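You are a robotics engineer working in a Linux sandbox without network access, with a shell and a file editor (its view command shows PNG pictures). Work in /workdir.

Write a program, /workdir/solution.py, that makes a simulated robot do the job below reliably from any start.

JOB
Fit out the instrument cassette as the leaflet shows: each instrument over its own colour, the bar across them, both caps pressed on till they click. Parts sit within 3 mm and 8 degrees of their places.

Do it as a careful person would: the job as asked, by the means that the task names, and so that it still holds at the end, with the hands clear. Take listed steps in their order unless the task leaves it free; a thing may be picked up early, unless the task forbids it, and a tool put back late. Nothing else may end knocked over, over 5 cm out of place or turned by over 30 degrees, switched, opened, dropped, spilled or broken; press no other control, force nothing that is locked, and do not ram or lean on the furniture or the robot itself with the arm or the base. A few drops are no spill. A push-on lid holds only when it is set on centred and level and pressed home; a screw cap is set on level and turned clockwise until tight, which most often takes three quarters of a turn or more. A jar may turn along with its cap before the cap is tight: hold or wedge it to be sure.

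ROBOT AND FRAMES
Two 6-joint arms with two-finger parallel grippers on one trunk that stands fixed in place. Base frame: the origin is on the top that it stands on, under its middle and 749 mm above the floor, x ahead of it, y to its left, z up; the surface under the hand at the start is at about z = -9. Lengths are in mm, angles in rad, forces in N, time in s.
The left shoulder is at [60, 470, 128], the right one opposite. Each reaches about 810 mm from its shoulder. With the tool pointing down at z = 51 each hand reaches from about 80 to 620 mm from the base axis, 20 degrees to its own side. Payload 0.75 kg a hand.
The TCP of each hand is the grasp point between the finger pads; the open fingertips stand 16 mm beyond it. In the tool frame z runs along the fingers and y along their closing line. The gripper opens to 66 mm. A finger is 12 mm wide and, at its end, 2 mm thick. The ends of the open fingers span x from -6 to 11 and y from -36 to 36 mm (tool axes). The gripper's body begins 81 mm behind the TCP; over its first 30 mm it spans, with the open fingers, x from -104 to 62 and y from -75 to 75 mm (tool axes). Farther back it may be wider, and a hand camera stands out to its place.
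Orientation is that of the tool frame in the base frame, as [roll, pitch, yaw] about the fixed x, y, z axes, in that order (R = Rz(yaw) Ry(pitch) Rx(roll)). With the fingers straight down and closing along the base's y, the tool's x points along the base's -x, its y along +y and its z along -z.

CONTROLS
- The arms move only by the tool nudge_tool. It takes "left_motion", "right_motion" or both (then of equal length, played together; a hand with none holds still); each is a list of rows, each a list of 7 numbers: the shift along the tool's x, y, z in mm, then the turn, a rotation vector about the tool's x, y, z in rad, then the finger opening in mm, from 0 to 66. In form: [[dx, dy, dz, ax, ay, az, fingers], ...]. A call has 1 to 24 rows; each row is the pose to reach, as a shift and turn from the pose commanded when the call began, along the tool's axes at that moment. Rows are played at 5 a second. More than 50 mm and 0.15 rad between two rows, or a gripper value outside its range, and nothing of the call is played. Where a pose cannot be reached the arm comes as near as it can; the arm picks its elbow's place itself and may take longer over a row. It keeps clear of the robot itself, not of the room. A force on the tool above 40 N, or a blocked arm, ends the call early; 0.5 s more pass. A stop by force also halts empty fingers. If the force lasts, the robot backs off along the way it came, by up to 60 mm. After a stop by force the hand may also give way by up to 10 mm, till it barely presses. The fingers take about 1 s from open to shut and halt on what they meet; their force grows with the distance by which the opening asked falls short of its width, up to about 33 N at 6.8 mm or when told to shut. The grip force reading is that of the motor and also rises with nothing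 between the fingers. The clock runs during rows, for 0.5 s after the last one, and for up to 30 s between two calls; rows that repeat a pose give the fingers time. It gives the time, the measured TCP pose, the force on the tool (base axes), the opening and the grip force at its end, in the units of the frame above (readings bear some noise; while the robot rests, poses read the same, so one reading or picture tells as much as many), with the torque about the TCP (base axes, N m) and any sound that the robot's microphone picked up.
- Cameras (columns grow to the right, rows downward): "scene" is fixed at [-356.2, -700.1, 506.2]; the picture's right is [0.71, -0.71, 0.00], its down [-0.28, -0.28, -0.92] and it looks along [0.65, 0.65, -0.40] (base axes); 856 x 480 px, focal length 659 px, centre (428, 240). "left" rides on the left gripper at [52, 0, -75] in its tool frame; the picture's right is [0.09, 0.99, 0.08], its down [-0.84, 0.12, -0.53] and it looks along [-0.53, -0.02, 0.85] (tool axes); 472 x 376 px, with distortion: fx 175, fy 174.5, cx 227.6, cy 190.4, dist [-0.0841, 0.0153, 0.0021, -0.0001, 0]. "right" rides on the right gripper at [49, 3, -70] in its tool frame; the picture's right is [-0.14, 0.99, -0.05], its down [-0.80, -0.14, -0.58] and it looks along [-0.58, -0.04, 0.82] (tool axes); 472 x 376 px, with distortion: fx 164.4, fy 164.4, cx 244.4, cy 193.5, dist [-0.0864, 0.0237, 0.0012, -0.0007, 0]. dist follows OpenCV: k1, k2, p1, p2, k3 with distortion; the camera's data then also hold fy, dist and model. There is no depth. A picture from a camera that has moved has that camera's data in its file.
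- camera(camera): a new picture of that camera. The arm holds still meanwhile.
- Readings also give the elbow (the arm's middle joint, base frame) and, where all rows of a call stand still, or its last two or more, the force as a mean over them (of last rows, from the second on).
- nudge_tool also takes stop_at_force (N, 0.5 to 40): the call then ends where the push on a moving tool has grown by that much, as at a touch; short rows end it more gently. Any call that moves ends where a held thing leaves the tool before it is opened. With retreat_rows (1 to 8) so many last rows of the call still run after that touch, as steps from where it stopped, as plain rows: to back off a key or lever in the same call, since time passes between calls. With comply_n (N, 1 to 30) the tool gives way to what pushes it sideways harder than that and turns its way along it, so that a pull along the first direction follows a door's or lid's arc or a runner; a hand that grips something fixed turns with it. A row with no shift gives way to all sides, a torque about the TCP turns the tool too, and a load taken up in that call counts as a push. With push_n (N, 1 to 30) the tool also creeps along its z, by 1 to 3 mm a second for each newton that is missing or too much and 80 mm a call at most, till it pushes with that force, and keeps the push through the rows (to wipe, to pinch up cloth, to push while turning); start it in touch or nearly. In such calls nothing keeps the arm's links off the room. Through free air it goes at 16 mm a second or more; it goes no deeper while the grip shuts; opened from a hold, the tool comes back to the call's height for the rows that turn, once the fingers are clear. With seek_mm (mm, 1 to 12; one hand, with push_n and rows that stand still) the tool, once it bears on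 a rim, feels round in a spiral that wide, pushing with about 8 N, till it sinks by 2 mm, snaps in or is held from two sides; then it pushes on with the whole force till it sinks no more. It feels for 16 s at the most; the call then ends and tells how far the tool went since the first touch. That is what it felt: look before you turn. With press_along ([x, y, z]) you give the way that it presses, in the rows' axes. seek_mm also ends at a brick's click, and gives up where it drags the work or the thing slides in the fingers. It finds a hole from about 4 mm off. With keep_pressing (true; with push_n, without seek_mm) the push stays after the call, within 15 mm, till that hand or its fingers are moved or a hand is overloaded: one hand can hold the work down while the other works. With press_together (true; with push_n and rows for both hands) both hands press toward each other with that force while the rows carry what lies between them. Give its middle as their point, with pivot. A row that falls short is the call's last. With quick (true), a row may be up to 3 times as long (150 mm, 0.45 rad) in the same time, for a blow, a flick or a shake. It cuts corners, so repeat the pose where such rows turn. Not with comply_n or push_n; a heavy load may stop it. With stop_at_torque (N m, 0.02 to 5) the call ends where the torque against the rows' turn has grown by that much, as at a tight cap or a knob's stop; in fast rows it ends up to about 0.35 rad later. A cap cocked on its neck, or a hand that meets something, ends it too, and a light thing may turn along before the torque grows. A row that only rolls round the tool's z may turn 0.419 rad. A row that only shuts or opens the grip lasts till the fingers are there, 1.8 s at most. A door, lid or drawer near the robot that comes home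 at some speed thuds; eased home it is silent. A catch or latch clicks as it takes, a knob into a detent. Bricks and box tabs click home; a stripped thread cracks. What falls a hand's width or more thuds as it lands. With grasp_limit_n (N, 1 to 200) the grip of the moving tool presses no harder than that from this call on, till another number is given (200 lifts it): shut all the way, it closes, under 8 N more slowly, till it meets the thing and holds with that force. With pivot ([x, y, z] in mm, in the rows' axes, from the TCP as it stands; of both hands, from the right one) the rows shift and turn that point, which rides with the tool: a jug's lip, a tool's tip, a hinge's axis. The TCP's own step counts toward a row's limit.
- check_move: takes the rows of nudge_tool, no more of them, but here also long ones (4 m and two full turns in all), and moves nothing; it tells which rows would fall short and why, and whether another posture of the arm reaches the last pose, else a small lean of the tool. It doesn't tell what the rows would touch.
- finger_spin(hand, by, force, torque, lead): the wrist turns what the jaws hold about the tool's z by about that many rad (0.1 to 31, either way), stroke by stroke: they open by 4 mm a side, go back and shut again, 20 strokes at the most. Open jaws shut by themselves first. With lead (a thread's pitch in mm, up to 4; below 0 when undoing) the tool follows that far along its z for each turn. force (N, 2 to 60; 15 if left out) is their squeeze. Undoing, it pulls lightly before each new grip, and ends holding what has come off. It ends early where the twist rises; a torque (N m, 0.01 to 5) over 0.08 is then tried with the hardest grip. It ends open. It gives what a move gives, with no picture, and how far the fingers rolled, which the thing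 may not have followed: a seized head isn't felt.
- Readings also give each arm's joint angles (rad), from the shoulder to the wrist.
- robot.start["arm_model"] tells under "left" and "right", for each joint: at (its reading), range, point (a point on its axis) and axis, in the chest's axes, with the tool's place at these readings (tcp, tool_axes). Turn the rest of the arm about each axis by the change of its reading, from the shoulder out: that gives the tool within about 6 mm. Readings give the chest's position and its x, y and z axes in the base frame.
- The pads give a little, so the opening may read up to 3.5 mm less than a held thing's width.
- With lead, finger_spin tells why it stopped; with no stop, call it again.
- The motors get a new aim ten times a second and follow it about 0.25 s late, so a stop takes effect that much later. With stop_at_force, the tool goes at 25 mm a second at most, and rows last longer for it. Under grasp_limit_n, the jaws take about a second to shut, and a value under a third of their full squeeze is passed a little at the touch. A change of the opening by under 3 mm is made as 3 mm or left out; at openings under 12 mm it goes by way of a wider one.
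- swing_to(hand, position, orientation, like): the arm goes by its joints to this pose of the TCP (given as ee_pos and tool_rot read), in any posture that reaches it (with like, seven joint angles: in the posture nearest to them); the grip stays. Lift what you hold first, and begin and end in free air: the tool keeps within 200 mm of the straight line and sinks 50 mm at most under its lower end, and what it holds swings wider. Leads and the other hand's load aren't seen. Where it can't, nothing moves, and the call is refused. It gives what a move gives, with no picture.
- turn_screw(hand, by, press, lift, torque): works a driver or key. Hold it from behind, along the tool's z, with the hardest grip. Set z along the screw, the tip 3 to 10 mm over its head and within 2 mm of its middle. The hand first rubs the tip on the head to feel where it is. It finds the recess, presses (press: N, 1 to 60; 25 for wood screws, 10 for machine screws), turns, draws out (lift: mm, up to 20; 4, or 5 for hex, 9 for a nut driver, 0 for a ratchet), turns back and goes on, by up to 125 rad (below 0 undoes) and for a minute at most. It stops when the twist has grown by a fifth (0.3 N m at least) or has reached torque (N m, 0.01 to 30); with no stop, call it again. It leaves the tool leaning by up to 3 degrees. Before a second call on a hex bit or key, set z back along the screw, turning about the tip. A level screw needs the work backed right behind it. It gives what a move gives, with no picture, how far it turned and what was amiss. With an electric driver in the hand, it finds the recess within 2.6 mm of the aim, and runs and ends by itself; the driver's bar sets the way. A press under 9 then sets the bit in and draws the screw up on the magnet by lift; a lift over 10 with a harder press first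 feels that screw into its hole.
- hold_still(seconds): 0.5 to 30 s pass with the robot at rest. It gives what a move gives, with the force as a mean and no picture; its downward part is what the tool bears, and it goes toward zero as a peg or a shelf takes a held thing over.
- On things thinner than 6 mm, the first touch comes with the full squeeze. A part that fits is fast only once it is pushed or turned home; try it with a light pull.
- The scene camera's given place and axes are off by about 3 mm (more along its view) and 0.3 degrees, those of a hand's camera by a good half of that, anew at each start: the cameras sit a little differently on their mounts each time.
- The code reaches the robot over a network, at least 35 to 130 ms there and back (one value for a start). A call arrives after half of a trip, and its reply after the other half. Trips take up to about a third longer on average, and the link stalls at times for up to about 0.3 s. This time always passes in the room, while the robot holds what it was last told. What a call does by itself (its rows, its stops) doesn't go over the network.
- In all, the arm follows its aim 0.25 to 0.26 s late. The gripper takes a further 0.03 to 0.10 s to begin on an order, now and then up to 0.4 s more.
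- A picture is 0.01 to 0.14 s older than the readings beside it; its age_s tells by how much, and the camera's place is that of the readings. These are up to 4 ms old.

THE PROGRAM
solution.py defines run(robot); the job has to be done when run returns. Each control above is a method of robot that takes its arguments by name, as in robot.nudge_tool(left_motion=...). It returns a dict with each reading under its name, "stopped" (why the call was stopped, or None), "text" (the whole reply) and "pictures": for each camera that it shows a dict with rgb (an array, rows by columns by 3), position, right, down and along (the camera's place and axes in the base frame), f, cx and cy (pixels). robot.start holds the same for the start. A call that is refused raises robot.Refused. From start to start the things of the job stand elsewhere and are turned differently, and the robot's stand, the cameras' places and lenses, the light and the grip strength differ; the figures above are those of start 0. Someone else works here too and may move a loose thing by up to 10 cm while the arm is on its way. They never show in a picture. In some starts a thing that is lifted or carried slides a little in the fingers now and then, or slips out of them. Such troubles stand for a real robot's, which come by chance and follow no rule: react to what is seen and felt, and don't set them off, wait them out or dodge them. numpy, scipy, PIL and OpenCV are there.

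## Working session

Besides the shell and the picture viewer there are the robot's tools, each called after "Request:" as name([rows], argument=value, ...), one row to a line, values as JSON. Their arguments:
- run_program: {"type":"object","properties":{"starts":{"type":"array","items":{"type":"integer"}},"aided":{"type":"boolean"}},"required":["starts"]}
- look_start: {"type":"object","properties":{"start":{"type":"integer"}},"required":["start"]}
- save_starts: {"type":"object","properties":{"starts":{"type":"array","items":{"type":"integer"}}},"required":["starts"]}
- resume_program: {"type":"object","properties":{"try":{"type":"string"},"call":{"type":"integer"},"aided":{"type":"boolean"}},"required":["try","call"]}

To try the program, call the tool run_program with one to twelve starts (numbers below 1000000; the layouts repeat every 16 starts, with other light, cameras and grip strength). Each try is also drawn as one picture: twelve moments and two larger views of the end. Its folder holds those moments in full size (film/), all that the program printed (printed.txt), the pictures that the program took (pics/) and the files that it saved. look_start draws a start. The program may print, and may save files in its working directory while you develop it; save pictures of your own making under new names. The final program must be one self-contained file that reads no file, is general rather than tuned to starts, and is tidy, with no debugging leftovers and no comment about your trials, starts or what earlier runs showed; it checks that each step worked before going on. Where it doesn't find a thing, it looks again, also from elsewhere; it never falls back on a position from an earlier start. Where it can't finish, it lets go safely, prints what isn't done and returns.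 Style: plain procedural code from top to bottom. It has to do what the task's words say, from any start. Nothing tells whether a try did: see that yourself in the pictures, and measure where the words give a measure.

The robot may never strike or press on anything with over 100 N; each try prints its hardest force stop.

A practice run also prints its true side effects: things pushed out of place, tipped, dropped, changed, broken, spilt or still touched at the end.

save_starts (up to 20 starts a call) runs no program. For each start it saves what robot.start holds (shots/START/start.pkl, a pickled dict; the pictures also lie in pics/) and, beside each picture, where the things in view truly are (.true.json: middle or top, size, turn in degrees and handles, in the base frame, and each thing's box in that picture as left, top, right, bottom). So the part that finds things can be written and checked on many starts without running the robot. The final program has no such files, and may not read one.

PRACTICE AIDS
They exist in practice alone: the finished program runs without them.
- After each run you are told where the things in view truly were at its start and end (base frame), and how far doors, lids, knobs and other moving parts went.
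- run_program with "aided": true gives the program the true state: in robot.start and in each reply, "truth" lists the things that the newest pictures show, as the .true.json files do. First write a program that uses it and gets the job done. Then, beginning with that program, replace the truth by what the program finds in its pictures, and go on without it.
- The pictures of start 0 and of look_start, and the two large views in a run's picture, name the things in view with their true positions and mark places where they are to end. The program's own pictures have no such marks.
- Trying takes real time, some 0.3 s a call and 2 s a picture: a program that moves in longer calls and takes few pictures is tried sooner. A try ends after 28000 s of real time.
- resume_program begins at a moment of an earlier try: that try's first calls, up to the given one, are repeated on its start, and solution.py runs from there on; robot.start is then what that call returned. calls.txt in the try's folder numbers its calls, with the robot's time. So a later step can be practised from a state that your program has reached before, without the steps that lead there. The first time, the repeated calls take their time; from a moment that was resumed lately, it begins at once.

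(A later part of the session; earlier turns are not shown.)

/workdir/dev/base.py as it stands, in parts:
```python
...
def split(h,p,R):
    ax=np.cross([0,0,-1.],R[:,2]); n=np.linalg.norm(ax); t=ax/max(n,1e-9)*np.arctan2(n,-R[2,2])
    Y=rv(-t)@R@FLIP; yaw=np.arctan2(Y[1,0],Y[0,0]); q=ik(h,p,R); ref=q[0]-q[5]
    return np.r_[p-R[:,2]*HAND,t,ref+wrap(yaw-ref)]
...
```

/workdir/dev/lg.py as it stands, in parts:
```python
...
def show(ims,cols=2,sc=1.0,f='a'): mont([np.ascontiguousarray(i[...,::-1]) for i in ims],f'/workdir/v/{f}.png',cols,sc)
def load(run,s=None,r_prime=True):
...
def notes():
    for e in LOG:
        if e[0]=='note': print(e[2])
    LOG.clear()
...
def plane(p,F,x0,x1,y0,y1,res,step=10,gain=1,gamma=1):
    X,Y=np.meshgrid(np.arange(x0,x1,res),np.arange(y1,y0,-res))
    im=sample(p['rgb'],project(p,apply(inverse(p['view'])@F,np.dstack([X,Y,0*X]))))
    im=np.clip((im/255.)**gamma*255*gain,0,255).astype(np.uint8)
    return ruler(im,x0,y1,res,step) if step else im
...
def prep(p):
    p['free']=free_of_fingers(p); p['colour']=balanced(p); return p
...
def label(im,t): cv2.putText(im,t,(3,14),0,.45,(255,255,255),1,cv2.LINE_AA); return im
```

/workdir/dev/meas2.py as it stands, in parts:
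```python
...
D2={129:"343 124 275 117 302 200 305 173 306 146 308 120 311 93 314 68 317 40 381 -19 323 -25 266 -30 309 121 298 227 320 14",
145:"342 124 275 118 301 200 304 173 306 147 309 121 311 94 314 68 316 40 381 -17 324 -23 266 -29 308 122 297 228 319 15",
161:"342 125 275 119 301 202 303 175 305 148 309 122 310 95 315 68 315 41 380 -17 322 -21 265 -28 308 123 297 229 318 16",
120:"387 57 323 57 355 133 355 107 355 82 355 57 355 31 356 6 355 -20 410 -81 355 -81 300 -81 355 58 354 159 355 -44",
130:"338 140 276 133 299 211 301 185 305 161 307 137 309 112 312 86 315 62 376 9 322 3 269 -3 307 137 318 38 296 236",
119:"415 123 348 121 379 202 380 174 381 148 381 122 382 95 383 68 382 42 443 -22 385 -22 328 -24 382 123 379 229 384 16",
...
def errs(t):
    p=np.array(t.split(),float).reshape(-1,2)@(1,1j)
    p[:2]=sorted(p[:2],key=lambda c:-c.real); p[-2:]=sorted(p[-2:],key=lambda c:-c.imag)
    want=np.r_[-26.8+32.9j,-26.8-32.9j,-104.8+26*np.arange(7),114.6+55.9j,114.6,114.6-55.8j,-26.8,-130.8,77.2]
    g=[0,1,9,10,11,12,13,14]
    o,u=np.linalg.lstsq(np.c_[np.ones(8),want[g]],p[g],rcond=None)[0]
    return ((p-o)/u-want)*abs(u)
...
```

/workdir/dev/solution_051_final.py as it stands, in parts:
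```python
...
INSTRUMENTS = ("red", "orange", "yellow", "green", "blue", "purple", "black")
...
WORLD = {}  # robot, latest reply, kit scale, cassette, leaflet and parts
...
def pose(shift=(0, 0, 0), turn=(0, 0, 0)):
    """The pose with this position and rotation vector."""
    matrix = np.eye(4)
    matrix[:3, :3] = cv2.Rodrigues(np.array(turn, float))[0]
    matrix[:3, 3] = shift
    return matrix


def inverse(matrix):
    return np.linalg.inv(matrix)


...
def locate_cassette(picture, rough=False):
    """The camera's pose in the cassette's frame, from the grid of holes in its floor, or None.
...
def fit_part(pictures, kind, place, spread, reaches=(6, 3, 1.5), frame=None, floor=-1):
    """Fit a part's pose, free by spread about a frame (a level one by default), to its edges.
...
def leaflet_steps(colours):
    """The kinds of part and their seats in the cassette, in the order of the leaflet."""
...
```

```bash
cd /workdir/dev && cat > meas3.py <<'EOF'
import numpy as np, glob, re
from meas2 import D2, errs
K="red orange yellow green blue purple black".split()
R=[]
for s,t in D2.items():
    e=errs(t)[2:9].imag
    f=glob.glob('../runs/04[78]_start%d/notes.txt'%s)[0]
    cur=None; rec={}
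    for l in open(f):
        w=l.split()
        if w[1]=='====': cur=w[2]; rec[cur]={'held':[]}; continue
        if cur not in K: continue
        a=[np.array(x.split(),float) for x in re.findall(r'\[([-\d. e]+)\]',l)]
        if w[1]=='check': rec[cur]['check']=a[0]; rec[cur]['sup']=float(w[-1])
        if w[1]=='down': rec[cur]['down']=a[0]; rec[cur]['force']=a[1]
        if w[1]=='plan': rec[cur]['plan']=a; rec[cur]['hand']=w[2]
        if w[1]=='held': rec[cur]['held'].append(a[0][0])
    for k,x in zip(K,e):
        r=rec[k]; R.append((x,r['check'][0],r['down'][0],r['held'][0]*np.sign(r['plan'][2][0]),r['plan'][0][0],r['plan'][1][0],r['plan'][2][0],r['check'][2],r['check'][4],r['hand']=='left',s))
        if abs(x)>1.25 or abs(r['check'][0])>1.4: print(s,k,r['hand'],'true %.1f'%x,'check',r['check'],r['sup'],'down',r['down'][0],'held',np.array(r['held']),'grip',r['plan'][0][0],r['plan'][1],r['plan'][2][0])
R=np.array(R,float); np.set_printoptions(precision=2)
print('mean',R.mean(0),'\nsd',R.std(0)); print(np.corrcoef(R.T)[0]); print('check-true',(R[:,1]-R[:,0]).mean(),(R[:,1]-R[:,0]).std())
for cols in ([1],[2],[1,2],[1,2,6],[2,3,4,5,6],[1,2,3,4,5,6,7,8]):
    A=np.c_[R[:,cols],np.ones(len(R))]; c=np.linalg.lstsq(A,R[:,0],rcond=None)[0]; print(cols,c,(A@c-R[:,0]).std().round(2))
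EOF
python3 meas3.py
```

```text
129 orange left true 1.3 check [ 1.1 -1.2  0.7 -0.  -2.2 -1.1] 0.93 down 0.96 held [-0.3 -0.1 -0.1  0. ] grip 0.0 [ 0.  0. -1.] -1.0
145 orange left true 1.1 check [ 1.4 -1.5  0.7 -0.   5.1 -4.5] 0.93 down 1.03 held [ 0.2 -0.2 -0.3  0.1] grip 0.0 [ 0.  0. -1.] -1.0
161 purple left true 1.6 check [ 2.1 -0.8  0.6 -0.   1.  -0. ] 0.77 down 1.2 held [ 0.8 -0.3 -0.6 -0. ] grip 0.0 [ 0.  0. -1.] -1.0
120 black left true 0.1 check [  1.6  -1.2   1.6   0.  -12.7  -2.2] 0.59 down 0.55 held [ 0.1  0.  -0.  -0.5] grip 0.0 [ 0.  -0.1 -1. ] -1.0
119 black left true -1.6 check [-1.3 -0.   0.5 -0.   0.7 -2.5] 0.7 down -1.25 held [ 0.1 -0.  -0.2 -0.3] grip 0.0 [ 0.  -0.1 -1. ] -1.0
121 orange left true 1.3 check [ 1.3  0.4  0.6  0.  13.7 -2.8] 0.88 down 0.98 held [-0.1 -0.1 -0.2 -0.2] grip 0.0 [ 0.  0. -1.] -1.0
121 blue left true 1.4 check [ 0.5 -0.7  0.3 -0.  -2.3  3.1] 0.67 down -0.16 held [-0.4  0.2  0.1  0.4  0.4] grip -2.71 [ 0.2 -0.  -1. ] 0.99
121 black left true 3.2 check [ 1.4 -0.6  1.  -0.  11.   4. ] 0.58 down 0.91 held [-0.3  0.1 -0.3  0. ] grip -2.71 [ 0.2 -0.1 -1. ] 0.99
122 black left true 0.6 check [ 2.  -0.8  0.6  0.  -1.8  2.1] 0.62 down 1.28 held [-0.1  0.1  0.  -0.3] grip 0.0 [ 0.  -0.1 -1. ] -1.0
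123 purple left true 0.6 check [ 1.5 -0.7  0.6 -0.   3.3  2.7] 0.76 down 1.29 held [-0.1  0.1  0.  -0. ] grip 0.0 [ 0.  0. -1.] -1.0
123 black left true 0.7 check [ 1.7 -0.3  0.3 -0.  10.3 -3.5] 0.67 down 1.12 held [ 0.2 -0.  -0.  -0.1] grip 0.0 [ 0.  -0.1 -1. ] -1.0
124 red left true 1.6 check [ 0.8 -0.7  0.7 -0.  -1.3  3.5] 0.89 down 0.48 held [ 0.1  0.   0.1 -0. ] grip 0.0 [ 0.   0.1 -1. ] -1.0
126 red left true 1.9 check [ 1.3 -0.2  0.6 -0.  -0.2 -3.1] 0.82 down 1.12 held [-0.1 -0.1 -0.2 -0.1] grip 0.0 [ 0.   0.1 -1. ] -1.0
131 red left true 1.6 check [ 1.1 -0.   0.6  0.  -0.   1.8] 0.82 down 0.82 held [-0.2  0.  -0.  -0.2] grip -12.0 [ 0.   0.1 -1. ] -1.0
131 black left true -1.3 check [ 0.  -1.   1.2  0.  -6.4  6.1] 0.54 down -0.19 held [-0.2 -0.   0.  -0.1] grip 0.0 [ 0.  -0.1 -1. ] -1.0
133 purple left true -1.4 check [-0.5 -1.   0.2  0.   5.8 -1. ] 0.83 down -0.48 held [-0.2 -0.1 -0.1 -0.1] grip 0.0 [ 0.  0. -1.] -1.0
177 orange left true 1.1 check [ 1.4 -1.   0.7 -0.   4.  -2.4] 0.94 down 1.04 held [-0. -0.  0.  0.] grip 0.0 [ 0.  0. -1.] -1.0
mean [  0.19   0.45   0.31  -0.01  -0.28   0.01  -0.66   0.61   1.59   1.   132.12] 
sd [ 0.79  0.61  0.54  0.26  1.29  0.04  0.75  0.34  4.32  0.   15.47]
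[ 1.    0.65  0.62 -0.03 -0.3   0.28  0.24 -0.    0.16   nan  0.  ]
check-true 0.2541873193716085 0.6089865205039233
[1] [ 0.84 -0.18] 0.6
[2] [ 0.91 -0.09] 0.62
[1, 2] [ 0.57  0.39 -0.18] 0.59
[1, 2, 6] [0.85 0.08 0.35 0.02] 0.54
[2, 3, 4, 5, 6] [ 0.9  -0.27 -0.09  3.01  0.1  -0.08] 0.57
[1, 2, 3, 4, 5, 6, 7, 8] [ 0.89 -0.01  0.19 -0.08  0.38  0.37 -0.24  0.01  0.15] 0.51
numpy/lib/_function_base_impl.py:3065: RuntimeWarning: invalid value encountered in divide
  c /= stddev[:, None]
numpy/lib/_function_base_impl.py:3066: RuntimeWarning: invalid value encountered in divide
  c /= stddev[None, :]
```

```bash
cd /workdir/dev && grep -A16 "==== black" ../runs/048_start121/notes.txt | cut -c1-150; cat > t4.py <<'EOF'
from lg import *
L,P=load(48,121)
W=[e for e in L if e[0]=='world'][0]; WORLD.update(pickle.loads(W[1]),berth=7); WORLD.pop('robot',None)
F=[e for e in L if e[0]=='fit']
i0=[e[1] for e in F if e[2]=='black' and e[4]=='check'][0]
seats=dict(leaflet_steps(INSTRUMENTS)); ims=[]
for p in P[35:]:
    prep(p); v=locate_cassette(p)
    if v is None: continue
    WORLD['cassette']=p['view']@inverse(v)
    if p['id']<i0-1: continue
    out=[]
    for k in ('green','blue','purple','black'):
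        s=WORLD['cassette']@seats[k]
        pl,su=fit_part([p],k,s,(3,1,0.05,0,0,0.02)); out.append('%s %.1f (%.2f)'%(k,(inverse(s)@pl)[0,3],su))
    print(p['id'],[ (e[2],e[4]) for e in F if e[1]==p['id']][:1],v[:3,3].round(),*out)
    if any(e[1]==p['id'] and e[4]=='check' for e in F): ims.append(label(plane(p,WORLD['cassette']@seats['black']@pose((0,0,5.5)),-90,90,-20,70,0.3,gamma=0.6),str(p['id'])))
show(ims[:10],2)
EOF
python3 t4.py
```

```text
443 ==== black
447 over 101 [ 0.55 -3.3  -0.05] 0.84
447 plan left 2.22 [-2.71  1.16 14.03] [ 0.17 -0.15 -0.97] [0.99 0.03 0.17]
451 near 102 [-0.26 -0.24  0.03] 0.87
453 settle 1 [0.34 0.56 1.45]
454 settle 1 [-0.17  0.22  1.57]
456 grip 9.6 10.71 [ 0.47  0.62 -0.95]
458 held 103 [-0.32  0.13 -0.96  0.   19.33  2.71] 0.86 0.93
458 changed
464 held 104 [  0.09   0.02   0.41  -0.   -13.9   -0.72] 0.93 0.92
464 cassette 104 (array([0, 0]), array([-17.,   8.]), 195) [np.int64(175)] [ 0.16  0.31 -0.33] [ 0.49  1.58 -0.9 ]
466 held 105 [-0.31  0.09 -0.56  0.   15.88  0.3 ] 0.71 0.72
466 cassette 105 (array([0, 0]), array([-9.,  5.]), 166) [np.int64(148)] [-0.37 -0.22  0.21] [-0.39 -1.05  0.67]
468 hop 0 [0. 0.] [-0.01  1.27  1.35 -0.01  0.69  1.27] [ 2.4 -6.   5.5]
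469 held 106 [  0.03   0.18   0.21   0.   -14.15  -9.57] 0.35 0.38
469 cassette 106 (array([0, 0]), array([-10.,   3.]), 139) [np.int64(120)] [ 0.04 -0.12 -0.31] [ 0.16 -0.12  0.59]
469 down [ 0.91  0.    0.67  0.91 -0.13  1.02] [  5.3 -10.   13. ]
106 [('black', 'held')] [40. 32. 97.] green -1.5 (0.24) blue 0.9 (0.48) purple -0.4 (0.26) black 1.3 (0.38)
107 [('black', 'check')] [-67.  19. 194.] green 0.2 (0.60) blue 0.9 (0.71) purple -0.7 (0.70) black 1.3 (0.76)
108 [('black', 'check')] [ 41.  19. 211.] green 0.2 (0.61) blue 0.6 (0.69) purple -0.6 (0.65) black 1.6 (0.61)
112 [('dispenser', 'held')] [191. -56. 134.] green -3.4 (0.16) blue -7.1 (0.05) purple 1.5 (0.10) black 2.0 (0.45)
113 [('dispenser', 'held')] [193. -55.  91.] green 0.9 (0.62) blue 1.0 (0.61) purple -0.2 (0.55) black -3.6 (0.13)
114 [('dispenser', 'check')] [210.  39. 165.] green 0.5 (0.78) blue 1.2 (0.71) purple 0.4 (0.54) black 1.6 (0.37)
115 [('dispenser', 'check')] [ 209. -139.  162.] green 0.0 (0.00) blue 4.1 (0.11) purple 4.6 (0.55) black 4.3 (0.55)
119 [('bur holder', 'held')] [ 55.  -2. 164.] green -0.0 (0.00) blue -0.0 (0.00) purple -0.0 (0.00) black 3.2 (0.50)
120 [('bur holder', 'held')] [ 56.  -3. 117.] green 0.0 (0.00) blue 0.0 (0.00) purple 0.0 (0.00) black 3.2 (0.57)
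121 [('bur holder', 'check')] [ 63. -92. 186.] green 0.0 (0.00) blue 0.0 (0.00) purple 0.0 (0.00) black 3.6 (0.84)
122 [('bur holder', 'check')] [ 64.  88. 184.] green 0.0 (0.00) blue 0.0 (0.00) purple 0.0 (0.00) black 2.8 (0.51)
126 [('pot', 'held')] [168.  57. 164.] green 0.4 (0.69) blue 1.8 (0.64) purple 0.6 (0.66) black -4.3 (0.40)
127 [('pot', 'held')] [167.  53. 116.] green 0.7 (0.73) blue 2.1 (0.70) purple 0.3 (0.48) black 3.3 (0.37)
128 [('pot', 'check')] [170. 129. 189.] green -0.8 (0.59) blue 0.0 (0.79) purple -0.0 (0.00) black 2.5 (0.54)
129 [('pot', 'check')] [152. -35. 188.] green 1.5 (0.61) blue 2.2 (0.72) purple 1.2 (0.60) black 3.7 (0.75)
133 [('bar', 'held')] [ 80.  -1. 146.] green 1.1 (0.28) blue 1.8 (0.57) purple 0.6 (0.60) black 3.0 (0.39)
134 [('bar', 'held')] [ 81.   2. 133.] green 0.0 (0.06) blue 2.0 (0.53) purple 0.6 (0.57) black 2.6 (0.39)
135 [('bar', 'held')] [ 80.   2. 107.] green 0.0 (0.04) blue 1.8 (0.31) purple 0.6 (0.42) black 3.0 (0.41)
136 [('bar', 'check')] [ 82.   2. 266.] green 0.9 (0.60) blue 2.0 (0.69) purple 0.7 (0.56) black 3.7 (0.44)
137 [('bar', 'check')] [ 97. -95. 237.] green 1.4 (0.56) blue 2.3 (0.66) purple 1.0 (0.63) black 4.5 (0.56)
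141 [('cap', 'held')] [-85.  -4. 147.] green 0.0 (0.00) blue 0.0 (0.00) purple 0.0 (0.00) black 0.0 (0.00)
142 [('cap', 'held')] [-83.  -3. 134.] green -0.0 (0.00) blue 0.0 (0.00) purple -0.0 (0.00) black -0.0 (0.00)
143 [('cap', 'over')] [ 51. 126. 174.] green -0.9 (0.41) blue 0.6 (0.49) purple -0.4 (0.55) black 1.2 (0.43)
144 [('cap', 'near')] [ 30. 150. 126.] green 0.0 (0.00) blue 0.0 (0.00) purple -0.1 (0.42) black 3.1 (0.60)
146 [('cap', 'held')] [112.   2. 164.] green -0.0 (0.16) blue 0.0 (0.21) purple -0.0 (0.11) black 2.6 (0.24)
147 [('cap', 'held')] [115.   1. 153.] green 0.0 (0.17) blue -0.0 (0.19) purple -0.0 (0.11) black 5.0 (0.15)
```

View /workdir/v/a.png

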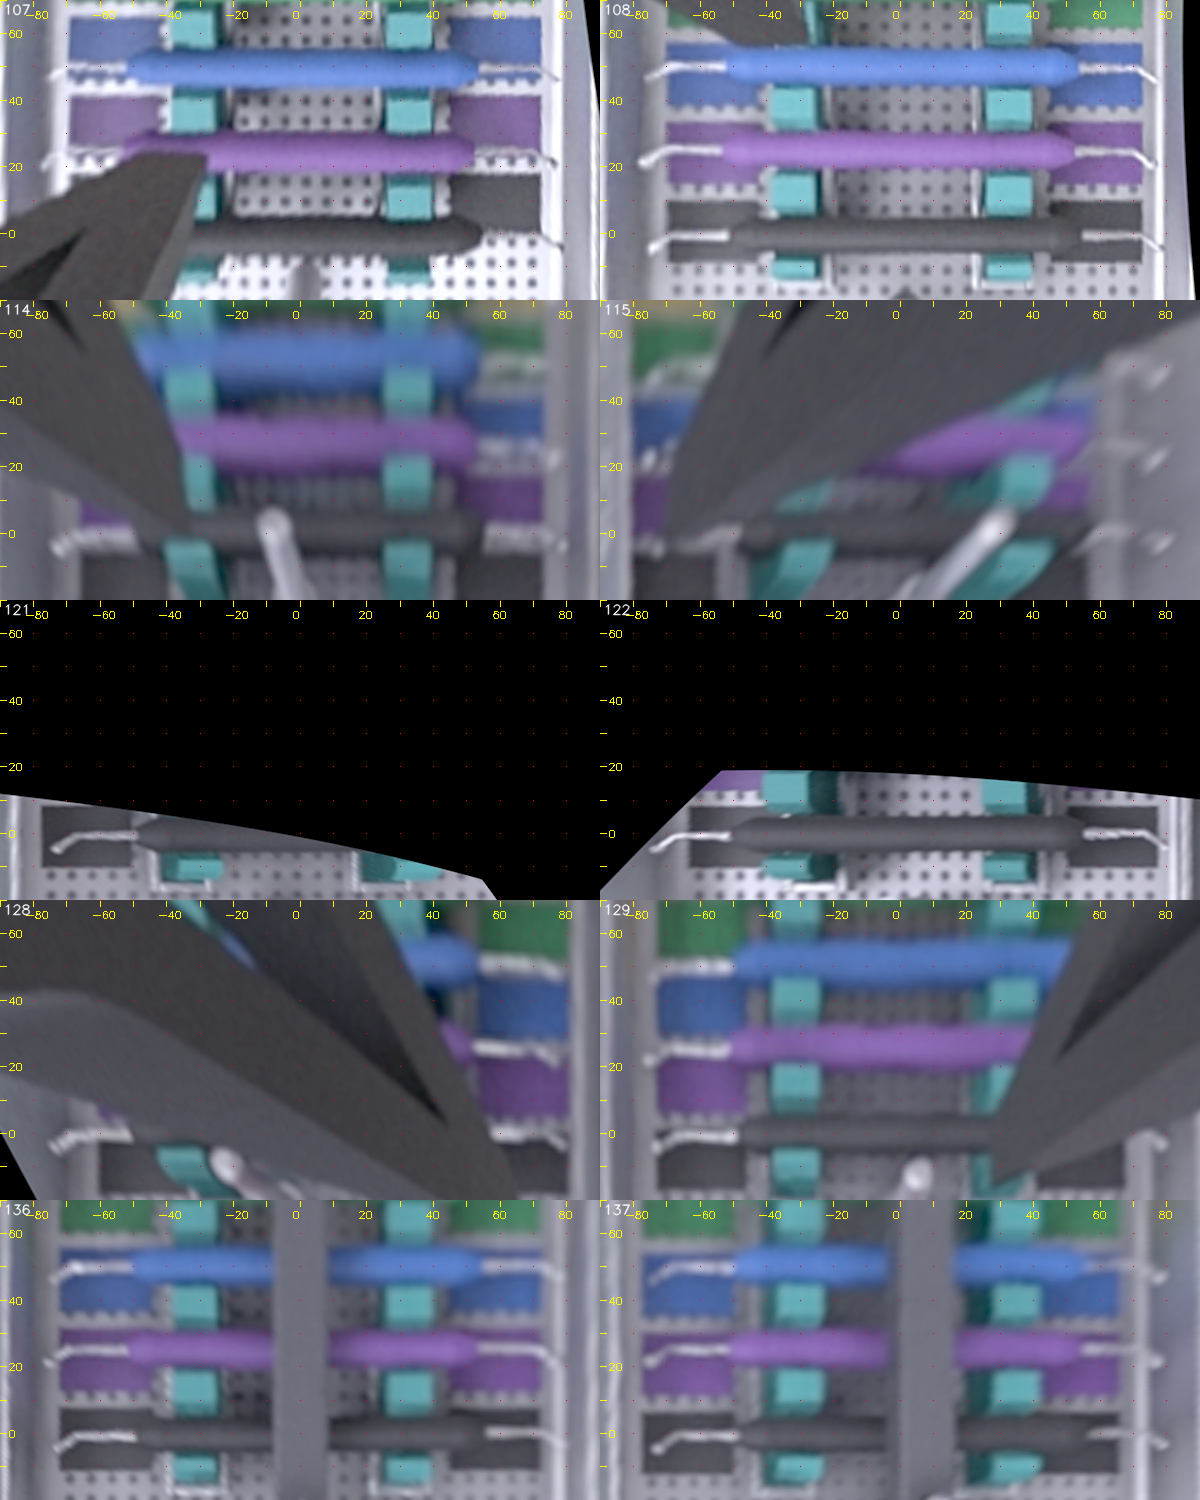

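```bash
cd /workdir && md5sum solution.py && wc -l src/*.py && cat src/70_handle.py
```

```text
4738f1a97fb55429add463aae242b76e  solution.py
  106 src/00_head.py
  121 src/10_geometry.py
  128 src/20_motion.py
   99 src/30_camera.py
  219 src/40_cassette.py
  215 src/50_obstacles.py
  138 src/55_outline.py
  208 src/60_parts.py
  200 src/65_plan.py
  131 src/68_look.py
  246 src/70_handle.py
  115 src/90_run.py
 1926 total
# ---------------------------------------------------------------- handling

def measurable(picture, kind, place):
    """Which shifts and turns of a part a close view tells. A bar's ends must both show for its lengthwise one."""
    in_view = pixels_of(picture, box(size_of(kind)), place)[:, 1].min() > 8
    return np.array([kind != "bar" or in_view, 1, 1, 1, 1, 1])


def measure_held(hand, gain):
    """Measure how the part sits in the fingers, if that raises its support by gain; return the picture.

    A cap is too small for that and is taken to sit as it was gripped.
    """
    load, picture = ARMS[hand]["load"], look(hand)
    kind, tool = load["part"]["kind"], picture["tool"]
    if kind == "cap":
        note("held", picture["id"], np.zeros(6), 0.0, 0.0); LOG.append(("fit", picture["id"], kind, tool @ load["held"], "held"))  #DBG
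        return picture
    unmasked = dict(picture, free=np.pad(np.ones(np.subtract(picture["free"].shape, 6), np.float32), 3))
    unmasked["free"][int(picture["cy"] + 0.6 * picture["fy"]):] = 0
    place, pads = tool @ load["held"], tool @ pose((0, 0, TCP_TO_TIP - 2))
    spread = 1, 0.3, 1, 0.03 * (kind not in INSTRUMENTS), 0.025, 0.015 * (kind not in ROUND)
    spread = spread * measurable(picture, kind, place)
    before = fit_part([unmasked], kind, place, np.zeros(6), (1,))[1]
    place, support = fit_part([unmasked], kind, place, spread, (3, 1.5, 1), frame=pads)
    note("held", picture["id"], WORLD["edges"][1][:6] * (1, 1, 1, 1000, 1000, 1000), float(before), support)  #DBG
    if support > max(before + gain, 0.4):
        note("changed")  #DBG
        load["held"] = inverse(tool) @ place
    LOG.append(("fit", picture["id"], kind, tool @ load["held"], "held"))  #DBG
    return picture


def hover_over(plan, opening):
    """Bring the fingers just above a part and measure it anew; return how far they have yet to sink."""
    hand, part = plan["hand"], plan["part"]
    kind, pick = part["kind"], part["place"] @ plan["approach"]
    hover = extent(kind, part["place"])[:, 2].max() + 14 - tips_of(pick)[2]
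    travel(hand, raised(pick, hover + 35))
    follow(hand, [raised(pick, hover)], opening)
    picture = look(hand)
    spread = freedom(kind, part["place"]) * measurable(picture, kind, part["place"])
    place, support = fit_part([picture], kind, part["place"], spread)
    note("near", picture["id"], (inverse(part["place"]) @ place)[:3, 3], support)  #DBG
    LOG.append(("fit", picture["id"], kind, place, "near"))  #DBG
    part["tried"].append(plan["grip"])
    if support < 0.35:
        raise Setback(f"the {kind} has moved")
    part["place"] = place
    return hover


def slide(plan):
    """Slide a part along the table as planned, pressing lightly on its top with the shut fingers."""
    hover_over(plan, SLIDE_GAP)
    hand, part = plan["hand"], plan["part"]
    path = [pose(way) @ part["place"] @ plan["approach"] for way in np.linspace((0, 0, 0), plan["way"], 6)]
    set_fingers(hand, 0)
    settle(hand, raised(path[0], 6), 1.8)
    follow(hand, [raised(tool, -3) for tool in path], step=6, free=False)
    part["place"] = pose(plan["way"]) @ part["place"]
    follow(hand, [raised(path[-1], 60)], step=20)


def pick_up(plan):
    """Grip a part as planned and lift it."""
    hand, part, width = plan["hand"], plan["part"], plan["width"]
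    hover = hover_over(plan, width + plan["gap"])
    kind, place, pick = part["kind"], part["place"], part["place"] @ plan["approach"]
    for height, tolerance in ((hover - 12, 2.5), (0, 1.8)):
        if settle(hand, raised(pick, height), tolerance)[2] > 2.5 * tolerance:
            raise Setback(f"the fingers did not get round the {kind}")
    set_fingers(hand, 0)
    note("grip", WORLD["reply"][hand + "_gripper_width"], width, (inverse(pick) @ tool_pose(hand))[:3, 3])  #DBG
    if not holds(hand, width, skew=length(turn_of(inverse(plan["grip"]) @ plan["approach"]))):
        raise Setback(f"the fingers missed the {kind}")

    # The fingers have drawn the part onto their middle and squared it up.
    miss = inverse(tool_pose(hand)) @ pick
    held = pose(miss[:3, 3] * (1, 0, 1), turn_of(miss) * (0, 1, 0)) @ inverse(plan["grip"])
    ARMS[hand]["load"] = {"part": part, "width": width, "held": held, "pick": pick}
    follow(hand, [raised(pick, height) for height in (15, max(CARRY_HEIGHT - place[2, 3], 40))], step=20, free=False)
    measure_held(hand, gain=-0.1)


def let_go(hand, tool):
    """Open the fingers a little and draw them back and up from this pose."""
    ARMS[hand]["load"], back = None, tool @ pose((0, 0, -15))
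    opening = min(WORLD["reply"][hand + "_gripper_width"] + 1.5 + RELEASE_GAP, WIDE_OPEN)
    set_fingers(hand, ARMS[hand]["opening"] or opening)
    for height in (0, 48):
        follow(hand, [drawn_in(hand, raised(back, height), margin=0.02)], step=20, free=height > 0)


def set_down(hand, tool):
    """Lower the held part till the tool has this pose or the fingers near the table, and let go."""
    load = ARMS[hand]["load"]
    fingers = apply(tool, hand_points(round(load["width"] + RELEASE_GAP))[0])
    tool = raised(tool, max(0, 2.5 - fingers[:, 2].min()))
    travel(hand, raised(tool, 60))
    follow(hand, [raised(tool, 10)], step=20, free=False)
    follow(hand, [raised(tool, -2)], step=6, free=False)
    load["part"]["place"] = tool @ load["held"]
    let_go(hand, tool)


def back_off(hand):
    """After a setback, put back what a hand still holds and get it clear of the table."""
    load, tool, width = ARMS[hand]["load"], tool_pose(hand), WORLD["reply"][hand + "_gripper_width"]
    if load and width > 3:
        load["width"] = width + 1
        follow(hand, [drawn_in(hand, raised(tool, max(CARRY_HEIGHT + 15 - tips_of(tool)[2], 5)), margin=0.02)], step=20)
        set_down(hand, load["pick"])
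    elif load or tips_of(tool)[2] < CARRY_HEIGHT:
        if load:
            load["part"]["place"] = pose((tool @ load["held"])[:3, 3] * (1, 1, 0))
        let_go(hand, tool)


def entry_height(kind):
    """How far above its seat a part first meets what guides it there."""
    heights = {"comb": RAIL_TOP, "bar": POST_TOP - BAR_SEAT, "cap": POST_TOP - CAP_SEAT}
    return heights.get(kind, 11 if kind in INSTRUMENTS else RIM_TOP) * WORLD["scale"]


def over_seat(hand, seat, height, offset=(0, 0)):
    """The tool pose that has the held part this high over a seat in the cassette."""
    return WORLD["cassette"] @ seat @ pose((*offset, height)) @ inverse(ARMS[hand]["load"]["held"])


def seat_miss(hand, seat):
    """How far the two ends of the held part are from their places in a seat."""
    load = ARMS[hand]["load"]
    ends = keel(load["part"]["kind"])[[0, -1]]
    return apply(inverse(WORLD["cassette"] @ seat) @ tool_pose(hand) @ load["held"], ends) - ends


def line_up(hand):
    """Measure the held part and the cassette at once; how far the cassette has moved, nan if unseen."""
    before = cassette_box((288, 179, 0))
    seen = track_cassette(measure_held(hand, gain=0.12))
    return length(cassette_box((288, 179, 0)) - before).max() if seen else np.nan


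def lower_into(hand, seat):
    """Set the held part down on its seat, again and again with a better aim till it goes in."""
    kind, clicks = ARMS[hand]["load"]["part"]["kind"], WORLD["clicks"]
    entry, aim, start = entry_height(kind), np.zeros(2), WORLD["cassette"][:3, 3]
    for attempt in range(12):
        follow(hand, [over_seat(hand, seat, entry + 8, aim)], step=20, free=attempt == 0)
        if (attempt % 2 == 0 and line_up(hand) > 10) or length(WORLD["cassette"][:3, 3] - start) > 12:
            raise Setback("the cassette has moved")
        search = 0.5 * max(attempt - 3, 0) ** 0.5 * np.array([np.cos(2.4 * attempt), np.sin(2.4 * attempt)])
        follow(hand, [over_seat(hand, seat, entry + above, aim + search) for above in (3, -8)], step=6, free=False)
        miss = seat_miss(hand, seat)
        note("hop", attempt, aim + search, miss.ravel(), np.array(WORLD["reply"][hand + "_force"]))  #DBG
        aim = np.clip(aim - 0.4 * (miss.mean(0)[:2] - search), -3, 3)
        if miss[:, 2].mean() > entry - ({"comb": 1.5, "cap": 0}.get(kind, 3) if attempt > 1 else 3):
            continue
        follow(hand, [over_seat(hand, seat, -3, aim + search)], step=6, free=False)
        if kind in LONG:
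            line_up(hand)
        miss = seat_miss(hand, seat)
        note("down", miss.ravel(), np.array(WORLD["reply"][hand + "_force"]))  #DBG
        down = miss[:, 2].max() < {"bar": 13, "cap": 3.5}.get(kind, 6) or WORLD["clicks"] > clicks
        if down and (kind not in INSTRUMENTS or abs(miss[0, 0]) < 1.3):
            return aim + search
    raise Setback(f"the {kind} does not go into its place")


def press_till_click(hand, home, clicks):
    """Press down ever harder till more than so many clicks have been heard or the tool slips below home.

    The soft arm creeps sideways as it presses; the aim leans against that.
    """
    start, aim = tool_pose(hand), np.zeros(2)
    with contextlib.suppress(Setback):
        for depth in range(6, 49, 3):
            tool, force = tool_pose(hand), WORLD["reply"][hand + "_force"][2]
            if WORLD["clicks"] > clicks or home[2, 3] - tool[2, 3] > 4 or force > 36:
                break
            aim -= np.clip(0.7 * (tips_of(tool) - tips_of(start))[:2], -1, 1)
            follow(hand, [pose((*aim, -depth)) @ start], step=4, free=False)
            note("press", depth, tips_of(tool_pose(hand)) - tips_of(start), np.array(WORLD["reply"][hand + "_force"]), aim)  #DBG
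    relax(hand)


def press_on_top(hand, part, tool, clicks):
    """Press a cap that sits loosely on its post home with the tips of the shut fingers."""
    tool = pose(apply(part["place"], size_of("cap") * (0, 0, 1)) - tips_of(tool)) @ tool
    follow(hand, [raised(tool, 30)], 0)
    settle(hand, raised(tool, 10), 1.5)
    follow(hand, [tool], step=6, free=False)
    press_till_click(hand, tool, clicks)
    follow(hand, [raised(tool, 50)], step=20)


def sits(kind, place, seat):
    """Whether a measured pose is that of a seat in the cassette."""
    misses = [inverse(WORLD["cassette"] @ seat) @ copy for copy in turned_copies(kind, place)]
    miss = max(misses, key=np.trace)
    shift, turn = middle_of(kind, miss) - middle_of(kind, pose()), turn_of(miss) * (1, 1, kind not in ROUND)
    return np.all(abs(shift) < (2.6, 2.6, 3.8 if kind in GREY else 3)) and length(turn) < 0.12


def check_seated(hand, part, tool):
    """See from either side of a tool pose whether a part sits in its seat."""
    kind, pictures = part["kind"], [view_of(part, hand, tool, (0, 90 * side, 0)) for side in (-1, 1)]
    for picture in pictures:
        view = locate_cassette(picture)
        if view is not None:
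            picture["view"] = WORLD["cassette"] @ view
        else: note("no cassette", picture["id"])  #DBG
    spread = 3, 3, 4, 0.005 * (kind not in INSTRUMENTS), 0.015, 0.05 * (kind not in ROUND)
    frame, floor = raised(part["place"], 0.8 * size_of(kind)[2]), entry_height(kind) if part["seat"][2, 3] < 1 else -1
    place, support = fit_part(pictures, kind, part["place"], spread, frame=frame, floor=floor)
    LOG.extend(("fit", picture["id"], kind, place, "check") for picture in pictures)  #DBG
    note("check", picture["id"], WORLD["edges"][1][:6] * (1, 1, 1, 1000, 1000, 1000), support)  #DBG
    return support > {"bar": 0.36, "black": 0.43}.get(kind, 0.5) and sits(kind, place, part["seat"])


def put_in(hand, seat):
    """Carry the held part to its seat in the cassette, set it in, let go and make sure that it sits."""
    part, clicks = ARMS[hand]["load"]["part"], WORLD["clicks"]
    for x, y, z in ((0, 0, 0), (0, 0, 20), (-30, 0, 20), (0, 30 * SIDES[hand], 20)):
        travel(hand, pose((x, y, z)) @ over_seat(hand, seat, CARRY_HEIGHT - seat[2, 3]))
        if line_up(hand) < 5:
            break
    else:
        raise Setback("the cassette is not where it was")
    aim = lower_into(hand, seat)
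    tool = over_seat(hand, seat, 0, aim)
    if part["kind"] == "cap":
        press_till_click(hand, tool, clicks)
    part["place"], part["seat"] = WORLD["cassette"] @ seat, seat
    let_go(hand, tool)
    if part["kind"] == "cap" and WORLD["clicks"] > clicks:
        return
    if not check_seated(hand, part, tool):
        raise Setback(f"the {part['kind']} does not sit right")
    if part["kind"] == "cap":
        press_on_top(hand, part, tool, clicks)
        if WORLD["clicks"] == clicks:
            raise Setback("the cap has not clicked")
```

```bash
cd /workdir && cat src/90_run.py && cat src/00_head.py
```

```text
# ---------------------------------------------------------------- the job

def wake(robot):
    """Set up the state from the first readings, with rough guesses for what is still unseen."""
    WORLD.clear()
    WORLD.update(robot=robot, table=-5.0, scale=1.0, cassette=pose((340, 50, FLOOR_HEIGHT), (0, 0, -np.pi / 2)),
                 parts=[], walls=[], leaflets=[], rails=[], obstacles=[], berth=BERTHS[0], clicks=0, working="left")
    for hand in SIDES:
        ARMS[hand] = {"opening": WIDE_OPEN, "load": None, "lag": JOINT_LAG.copy(), "errors": 0 * ARM_ERRORS,
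                      "tints": np.ones((1, 3))}
    take_readings(robot.start, restart=True)
    for hand, arm in ARMS.items():
        arm["mount"] = inverse(forward_kinematics(hand, arm["joints"])) @ stated_pose(robot.start["pictures"][hand])


def leaflet_steps(colours):
    """The kinds of part and their seats in the cassette, in the order of the leaflet."""
    steps = [("comb", (SLOTS[3], y, 0)) for y in (COMB_ROW, -COMB_ROW)]
    steps += [(kind, (x, 0, INSTRUMENT_SEAT)) for kind, x in zip(colours, SLOTS)]
    steps += [*POCKETS.items(), ("bar", (SLOTS[3], 0, BAR_SEAT))]
    steps += [("cap", (x, 0, CAP_SEAT)) for x in POSTS]
    return [(kind, pose(np.multiply(spot, WORLD["scale"]), (0, 0, np.pi / 2 * (kind in INSTRUMENTS))))
            for kind, spot in steps]


def prepare():
    """Calibrate the arms, find everything and return the steps to take."""
    for hand in SIDES:
        park(hand)
    steps = leaflet_steps(slot_colours(calibrate()))
    WORLD["leaflets"] = find_leaflets(np.vstack([look_ahead(hand) for hand in SIDES]))
    survey([kind for kind, _ in steps])
    return steps


def best_plan(parts, seat):
    """The best first move for getting one of these parts into a seat; its hand gets the table.

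    The margins in the hulls of walls and leaflets are drawn on only where there is no other way.
    """
    for berth in BERTHS:
        WORLD["berth"] = berth
        plans = [plan for part in parts for plan in [plan_step(part, seat)] if plan]
        if plans:
            plan = min(plans, key=lambda plan: plan["cost"])
            note_obstacles(but=plan["part"])
            take_turn(plan["hand"])
            return plan
    raise RuntimeError("the next part is out of reach" if parts else "the next part was not found")


def fit_in(kind, seat):
    """Get a part of this kind into a seat. After a setback or a move on the table, look for it afresh."""
    parts = [part for part in WORLD["parts"] if part["kind"] == kind and "seat" not in part]
    for attempt in range(14):
        note("====", kind)  #DBG
        try:
            if attempt:
                back_off(WORLD["working"])
                find_cassette(WORLD["working"])
                if find_again(parts[0]):
                    return
            plan = best_plan(parts, seat)
            parts = [plan["part"]]
            look_over(plan["part"], plan["hand"], plan["part"]["place"] @ plan["approach"])
            plan = best_plan(parts, seat)
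            note("plan", plan["hand"], plan["cost"], plan["grip"][:3, 3], plan["approach"][:3, 2], plan["grip"][:3, 0])  #DBG
            if "way" in plan:
                slide(plan)
                continue
            pick_up(plan)
            if "seat" in plan:
                return put_in(plan["hand"], plan["seat"])
            set_down(plan["hand"], plan["target"] @ inverse(ARMS[plan["hand"]]["load"]["held"]))
        except (Setback, WORLD["robot"].Refused) as setback:
            print(round(WORLD["reply"]["time_s"]), end=" "); note("SETBACK", setback)  #DBG
            print(f"Trying again: {setback}")
    raise RuntimeError(f"the {kind} could not be fitted")


def retire():
    """Put down whatever is held and take both hands clear."""
    for hand in sorted(SIDES, key=lambda hand: hand != WORLD["working"]):
        for _ in range(3):
            try:
                back_off(hand)
                park(hand)
                break
            except (Setback, WORLD["robot"].Refused) as setback:
                print(f"While clearing the hands: {setback}")


def run(robot):
    """Do the job, or as much of it as can be done in order, and leave the hands clear."""
    wake(robot)
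    steps = leaflet_steps(INSTRUMENTS)
    try:
        steps = prepare()
        while steps:
            fit_in(*steps[0])
            steps.pop(0)
        print("The cassette is fitted out.")
    except Exception as trouble:
        print(traceback.format_exc()[-500:])  #DBG
        print(f"Stopped, as {trouble}. Not fitted: {', '.join(kind for kind, _ in steps)}.")
    retire()


job = run  #DBG
def run(robot):  #DBG
    try: job(robot)  #DBG
    except Exception: print(traceback.format_exc()[-500:])  #DBG
    note("cpu", time.process_time())  #DBG
    pickle.dump(LOG, open("log.pkl", "wb"))  #DBG
    open("notes.txt", "w").write("".join("%.0f %s\n" % e[1:] for e in LOG if e[0] == "note"))  #DBG
"""Fit out the instrument cassette: combs, instruments, accessories, bar, caps.

The arms are soft and misread their joints, so each is first calibrated against the
perforated floor of the cassette. The hand cameras then survey the table. Every part is
measured close up, gripped, measured again in the fingers, lined up with its place,
lowered till it is seated, and checked after the fingers have let go.

Poses are 4 x 4 matrices in mm. The world is the base frame with z = 0 on the table.
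The cassette's frame lies in the middle of its floor, with x toward the pockets.
A part's "place" is its pose in the world, its "seat" its pose in the cassette, and
"held" its pose in the tool's frame. "Support" tells how well a picture bears a pose out.
"""
import collections
import contextlib
import functools
import itertools
import pickle, time, traceback  #DBG

import cv2
import numpy as np
from scipy.optimize import linear_sum_assignment
from scipy.spatial import ConvexHull, cKDTree
from scipy.spatial.transform import Rotation

# The robot.
SIDES = {"left": 1, "right": -1}
SHOULDER = np.array([60, 470, 128.1])
UPPER_ARM = np.array([59.5, 0, 300])
FOREARM = 300
WRIST_TO_TCP = 199.8
TCP_TO_TIP = 16
JOINT_LOW = np.array([-2.9, -1.7, 0.45, -1.4, 0.25, -3.0])
JOINT_HIGH = np.array([2.9, 1.17, 2.95, 1.4, 2.15, 3.0])
JOINT_LAG = np.array([[-1.5, -36, -14, -2, -6, -3], [1.5, -1, 2, 2, 5, 3]]) / 1000  # going down, up
WIDE_OPEN, PICK_GAP, NARROW_GAP, RELEASE_GAP, SLIDE_GAP = 66, 16, 7, 8, 30
PITCHES = (0, 0.17, -0.17, 0.33, -0.33, 0.47, -0.47, 0.6, -0.6, -0.75)  # about the closing line
LEANS = (0, 0.15, -0.15, 0.3, -0.3, 0.45, -0.45)  # along the closing line
BERTHS = (7, -4, -15)  # the room left to the hulls of walls and leaflets, from the usual to the least
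# Sections of a finger: tool z, its span in x, its span in y beyond half the opening.
FINGER = np.array([(16, -4, 6, 0, 1.5), (0, -9, 10, 1, 8), (-20, -15, 14, 2, 16),
                   (-38, -22, 19, 3.5, 23), (-52, -26, 28, 4, 25), (-68, -22, 22, 4, 25)])
# The hand's rail, camera, bracket and wrist, as spans along the tool's x, y and z.
HAND_BODY = [((-30, 30), (-75, 75), (-105, -70)), ((30, 66), (-24, 24), (-110, -68)),
             ((-115, -30), (-24, 24), (-135, -88)), ((-42, 42), (-42, 42), (-240, -110))]
# Points of the tool, and how far the robot keeps each of them from the axis of the arm's base.
KEEP_OUT = np.array([(0, 37, -26, 137), (0, -37, -26, 137), (0, 16, -87, 157), (0, -16, -87, 157)])
# Expected size of an arm's errors: joint zeros, camera shift and turn, base shift and tilt.
ARM_ERRORS = np.array([0.05] * 6 + [1.5, 1.5, 2.5] + [0.003] * 3 + [2, 2, 2] + [0.008] * 2)

# The cassette, at a kit scale of 1.
HOLE_PITCH = np.array([6.734, 6.863])
HOLE_COUNT = np.array([40, 23])
FIRST_HOLE = np.array([-131.3, -75.25])
FLOOR_HEIGHT = 4
SLOTS = -104.8 + 26 * np.arange(7)
PATCH_ROW = 63.5
COMB_ROW = 32.9
POSTS = (-130.8, 77.2)
POCKETS = {"dispenser": (114.6, -55.8, 0), "bur holder": (114.6, 0, 0), "pot": (114.6, 55.9, 0)}
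INSTRUMENT_SEAT, BAR_SEAT, CAP_SEAT = 9.5, 21, 34
RAIL_TOP, RIM_TOP, POST_TOP = 5, 8, 42.5

# The parts: length, width and height; the spans of their hue (degrees), saturation and
# brightness against the table; the mix of red, green and blue that sets them off.
Kind = collections.namedtuple("Kind", "size hues saturations values contrast")
HANDLE = (108, 11, 11)
KINDS = {
    "comb": Kind((184.7, 13.3, 20.3), (168, 196), (0.36, 1), (0.2, 1.5), (-2.4, 1, 1)),
    "red": Kind(HANDLE, (-1, 13), (0.56, 1), (0.5, 4), (1, -1.2, 0)),
    "orange": Kind(HANDLE, (20, 34), (0.74, 1), (0.7, 4), (1, 0, -1)),
    "yellow": Kind(HANDLE, (42, 58), (0.62, 1), (0.6, 4), (0, 1, -1)),
    "green": Kind(HANDLE, (112, 150), (0.38, 1), (0.35, 4), (-1.7, 1.5, 0)),
    "blue": Kind(HANDLE, (208, 236), (0.45, 1), (0.4, 4), (-1.2, 0, 1)),
    "purple": Kind(HANDLE, (260, 296), (0.34, 1), (0.35, 4), (0, -1.5, 1.3)),
    "bur holder": Kind((35.2, 20.5, 27.8), (-27, -10), (0.4, 1), (0.4, 4), (1.3, -1.5, 0)),
    "bar": Kind((223, 15.3, 11.4), (-180, 180), (0, 0.15), (0.2, 0.69), (-0.8, -0.8, -0.8)),
    "black": Kind(HANDLE, (-180, 180), (0, 0.25), (0, 0.48), (-1, -1, -1)),
    "pot": Kind((28.2, 28.2, 33), (17, 33), (0.68, 1), (0.3, 4), (1, 0, -1.2)),
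    "dispenser": Kind((26.5, 26.5, 31.3), (10, 65), (0.06, 0.24), (1.05, 4), (1.2, 0.6, -0.6)),
    "cap": Kind((19.4, 19.4, 15.5), (10, 65), (0.06, 0.24), (0.95, 4), (1.2, 0.6, -0.6)),
}
INSTRUMENTS = ("red", "orange", "yellow", "green", "blue", "purple", "black")
LONG = ("comb", "bar", *INSTRUMENTS)
WHITE, GREY, ROUND = ("dispenser", "cap"), ("bar", "black"), ("pot", "cap")
SHADES = np.array([(0.5, 2), (0.5, 0), (0.5, -2)])  # from red, green and blue to light and warmth
# The bends of the instruments' tips, the same at both ends. The red one has its mirror at +x.
BENT_TIP = (72, 78 - 4j)
TIPS = {"orange": (66, 78 - 5.5j), "yellow": (66, 72.5 - 4j, 78 + 3j), "green": (66, 72 + 2.7j, 77.5 - 2.7j)}
# Where a hole, a ring or the burs mark one face of a part.
MARKS = {"bar": (104, 0, 11.4), "bur holder": (0, 0, 33.5), "cap": (0, 0, 0),
         "dispenser": (0, 0, 31.3), "pot": (0, 0, 33)}
TEETH = (-65, -39, -13, 13, 39, 65)
RACK_HEIGHT, CARRY_HEIGHT, SLIDE = 13.5, 62, 60

SHARP_EDGE = 0.2  # the contrast from which an edge counts in full
MAP_CELL = 2.0  # the size of a cell in maps of the table

ARMS = {}  # by hand: command, joints, opening, lags and errors
WORLD = {}  # robot, latest reply, kit scale, cassette, leaflet and parts
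LOG = []  #DBG


def note(*items):  #DBG
    LOG.append(("note", WORLD["reply"]["time_s"], " ".join(np.array2string(np.asarray(i), precision=2, suppress_small=True, max_line_width=200) if isinstance(i, (np.ndarray, float)) else str(i) for i in items)))  #DBG
```

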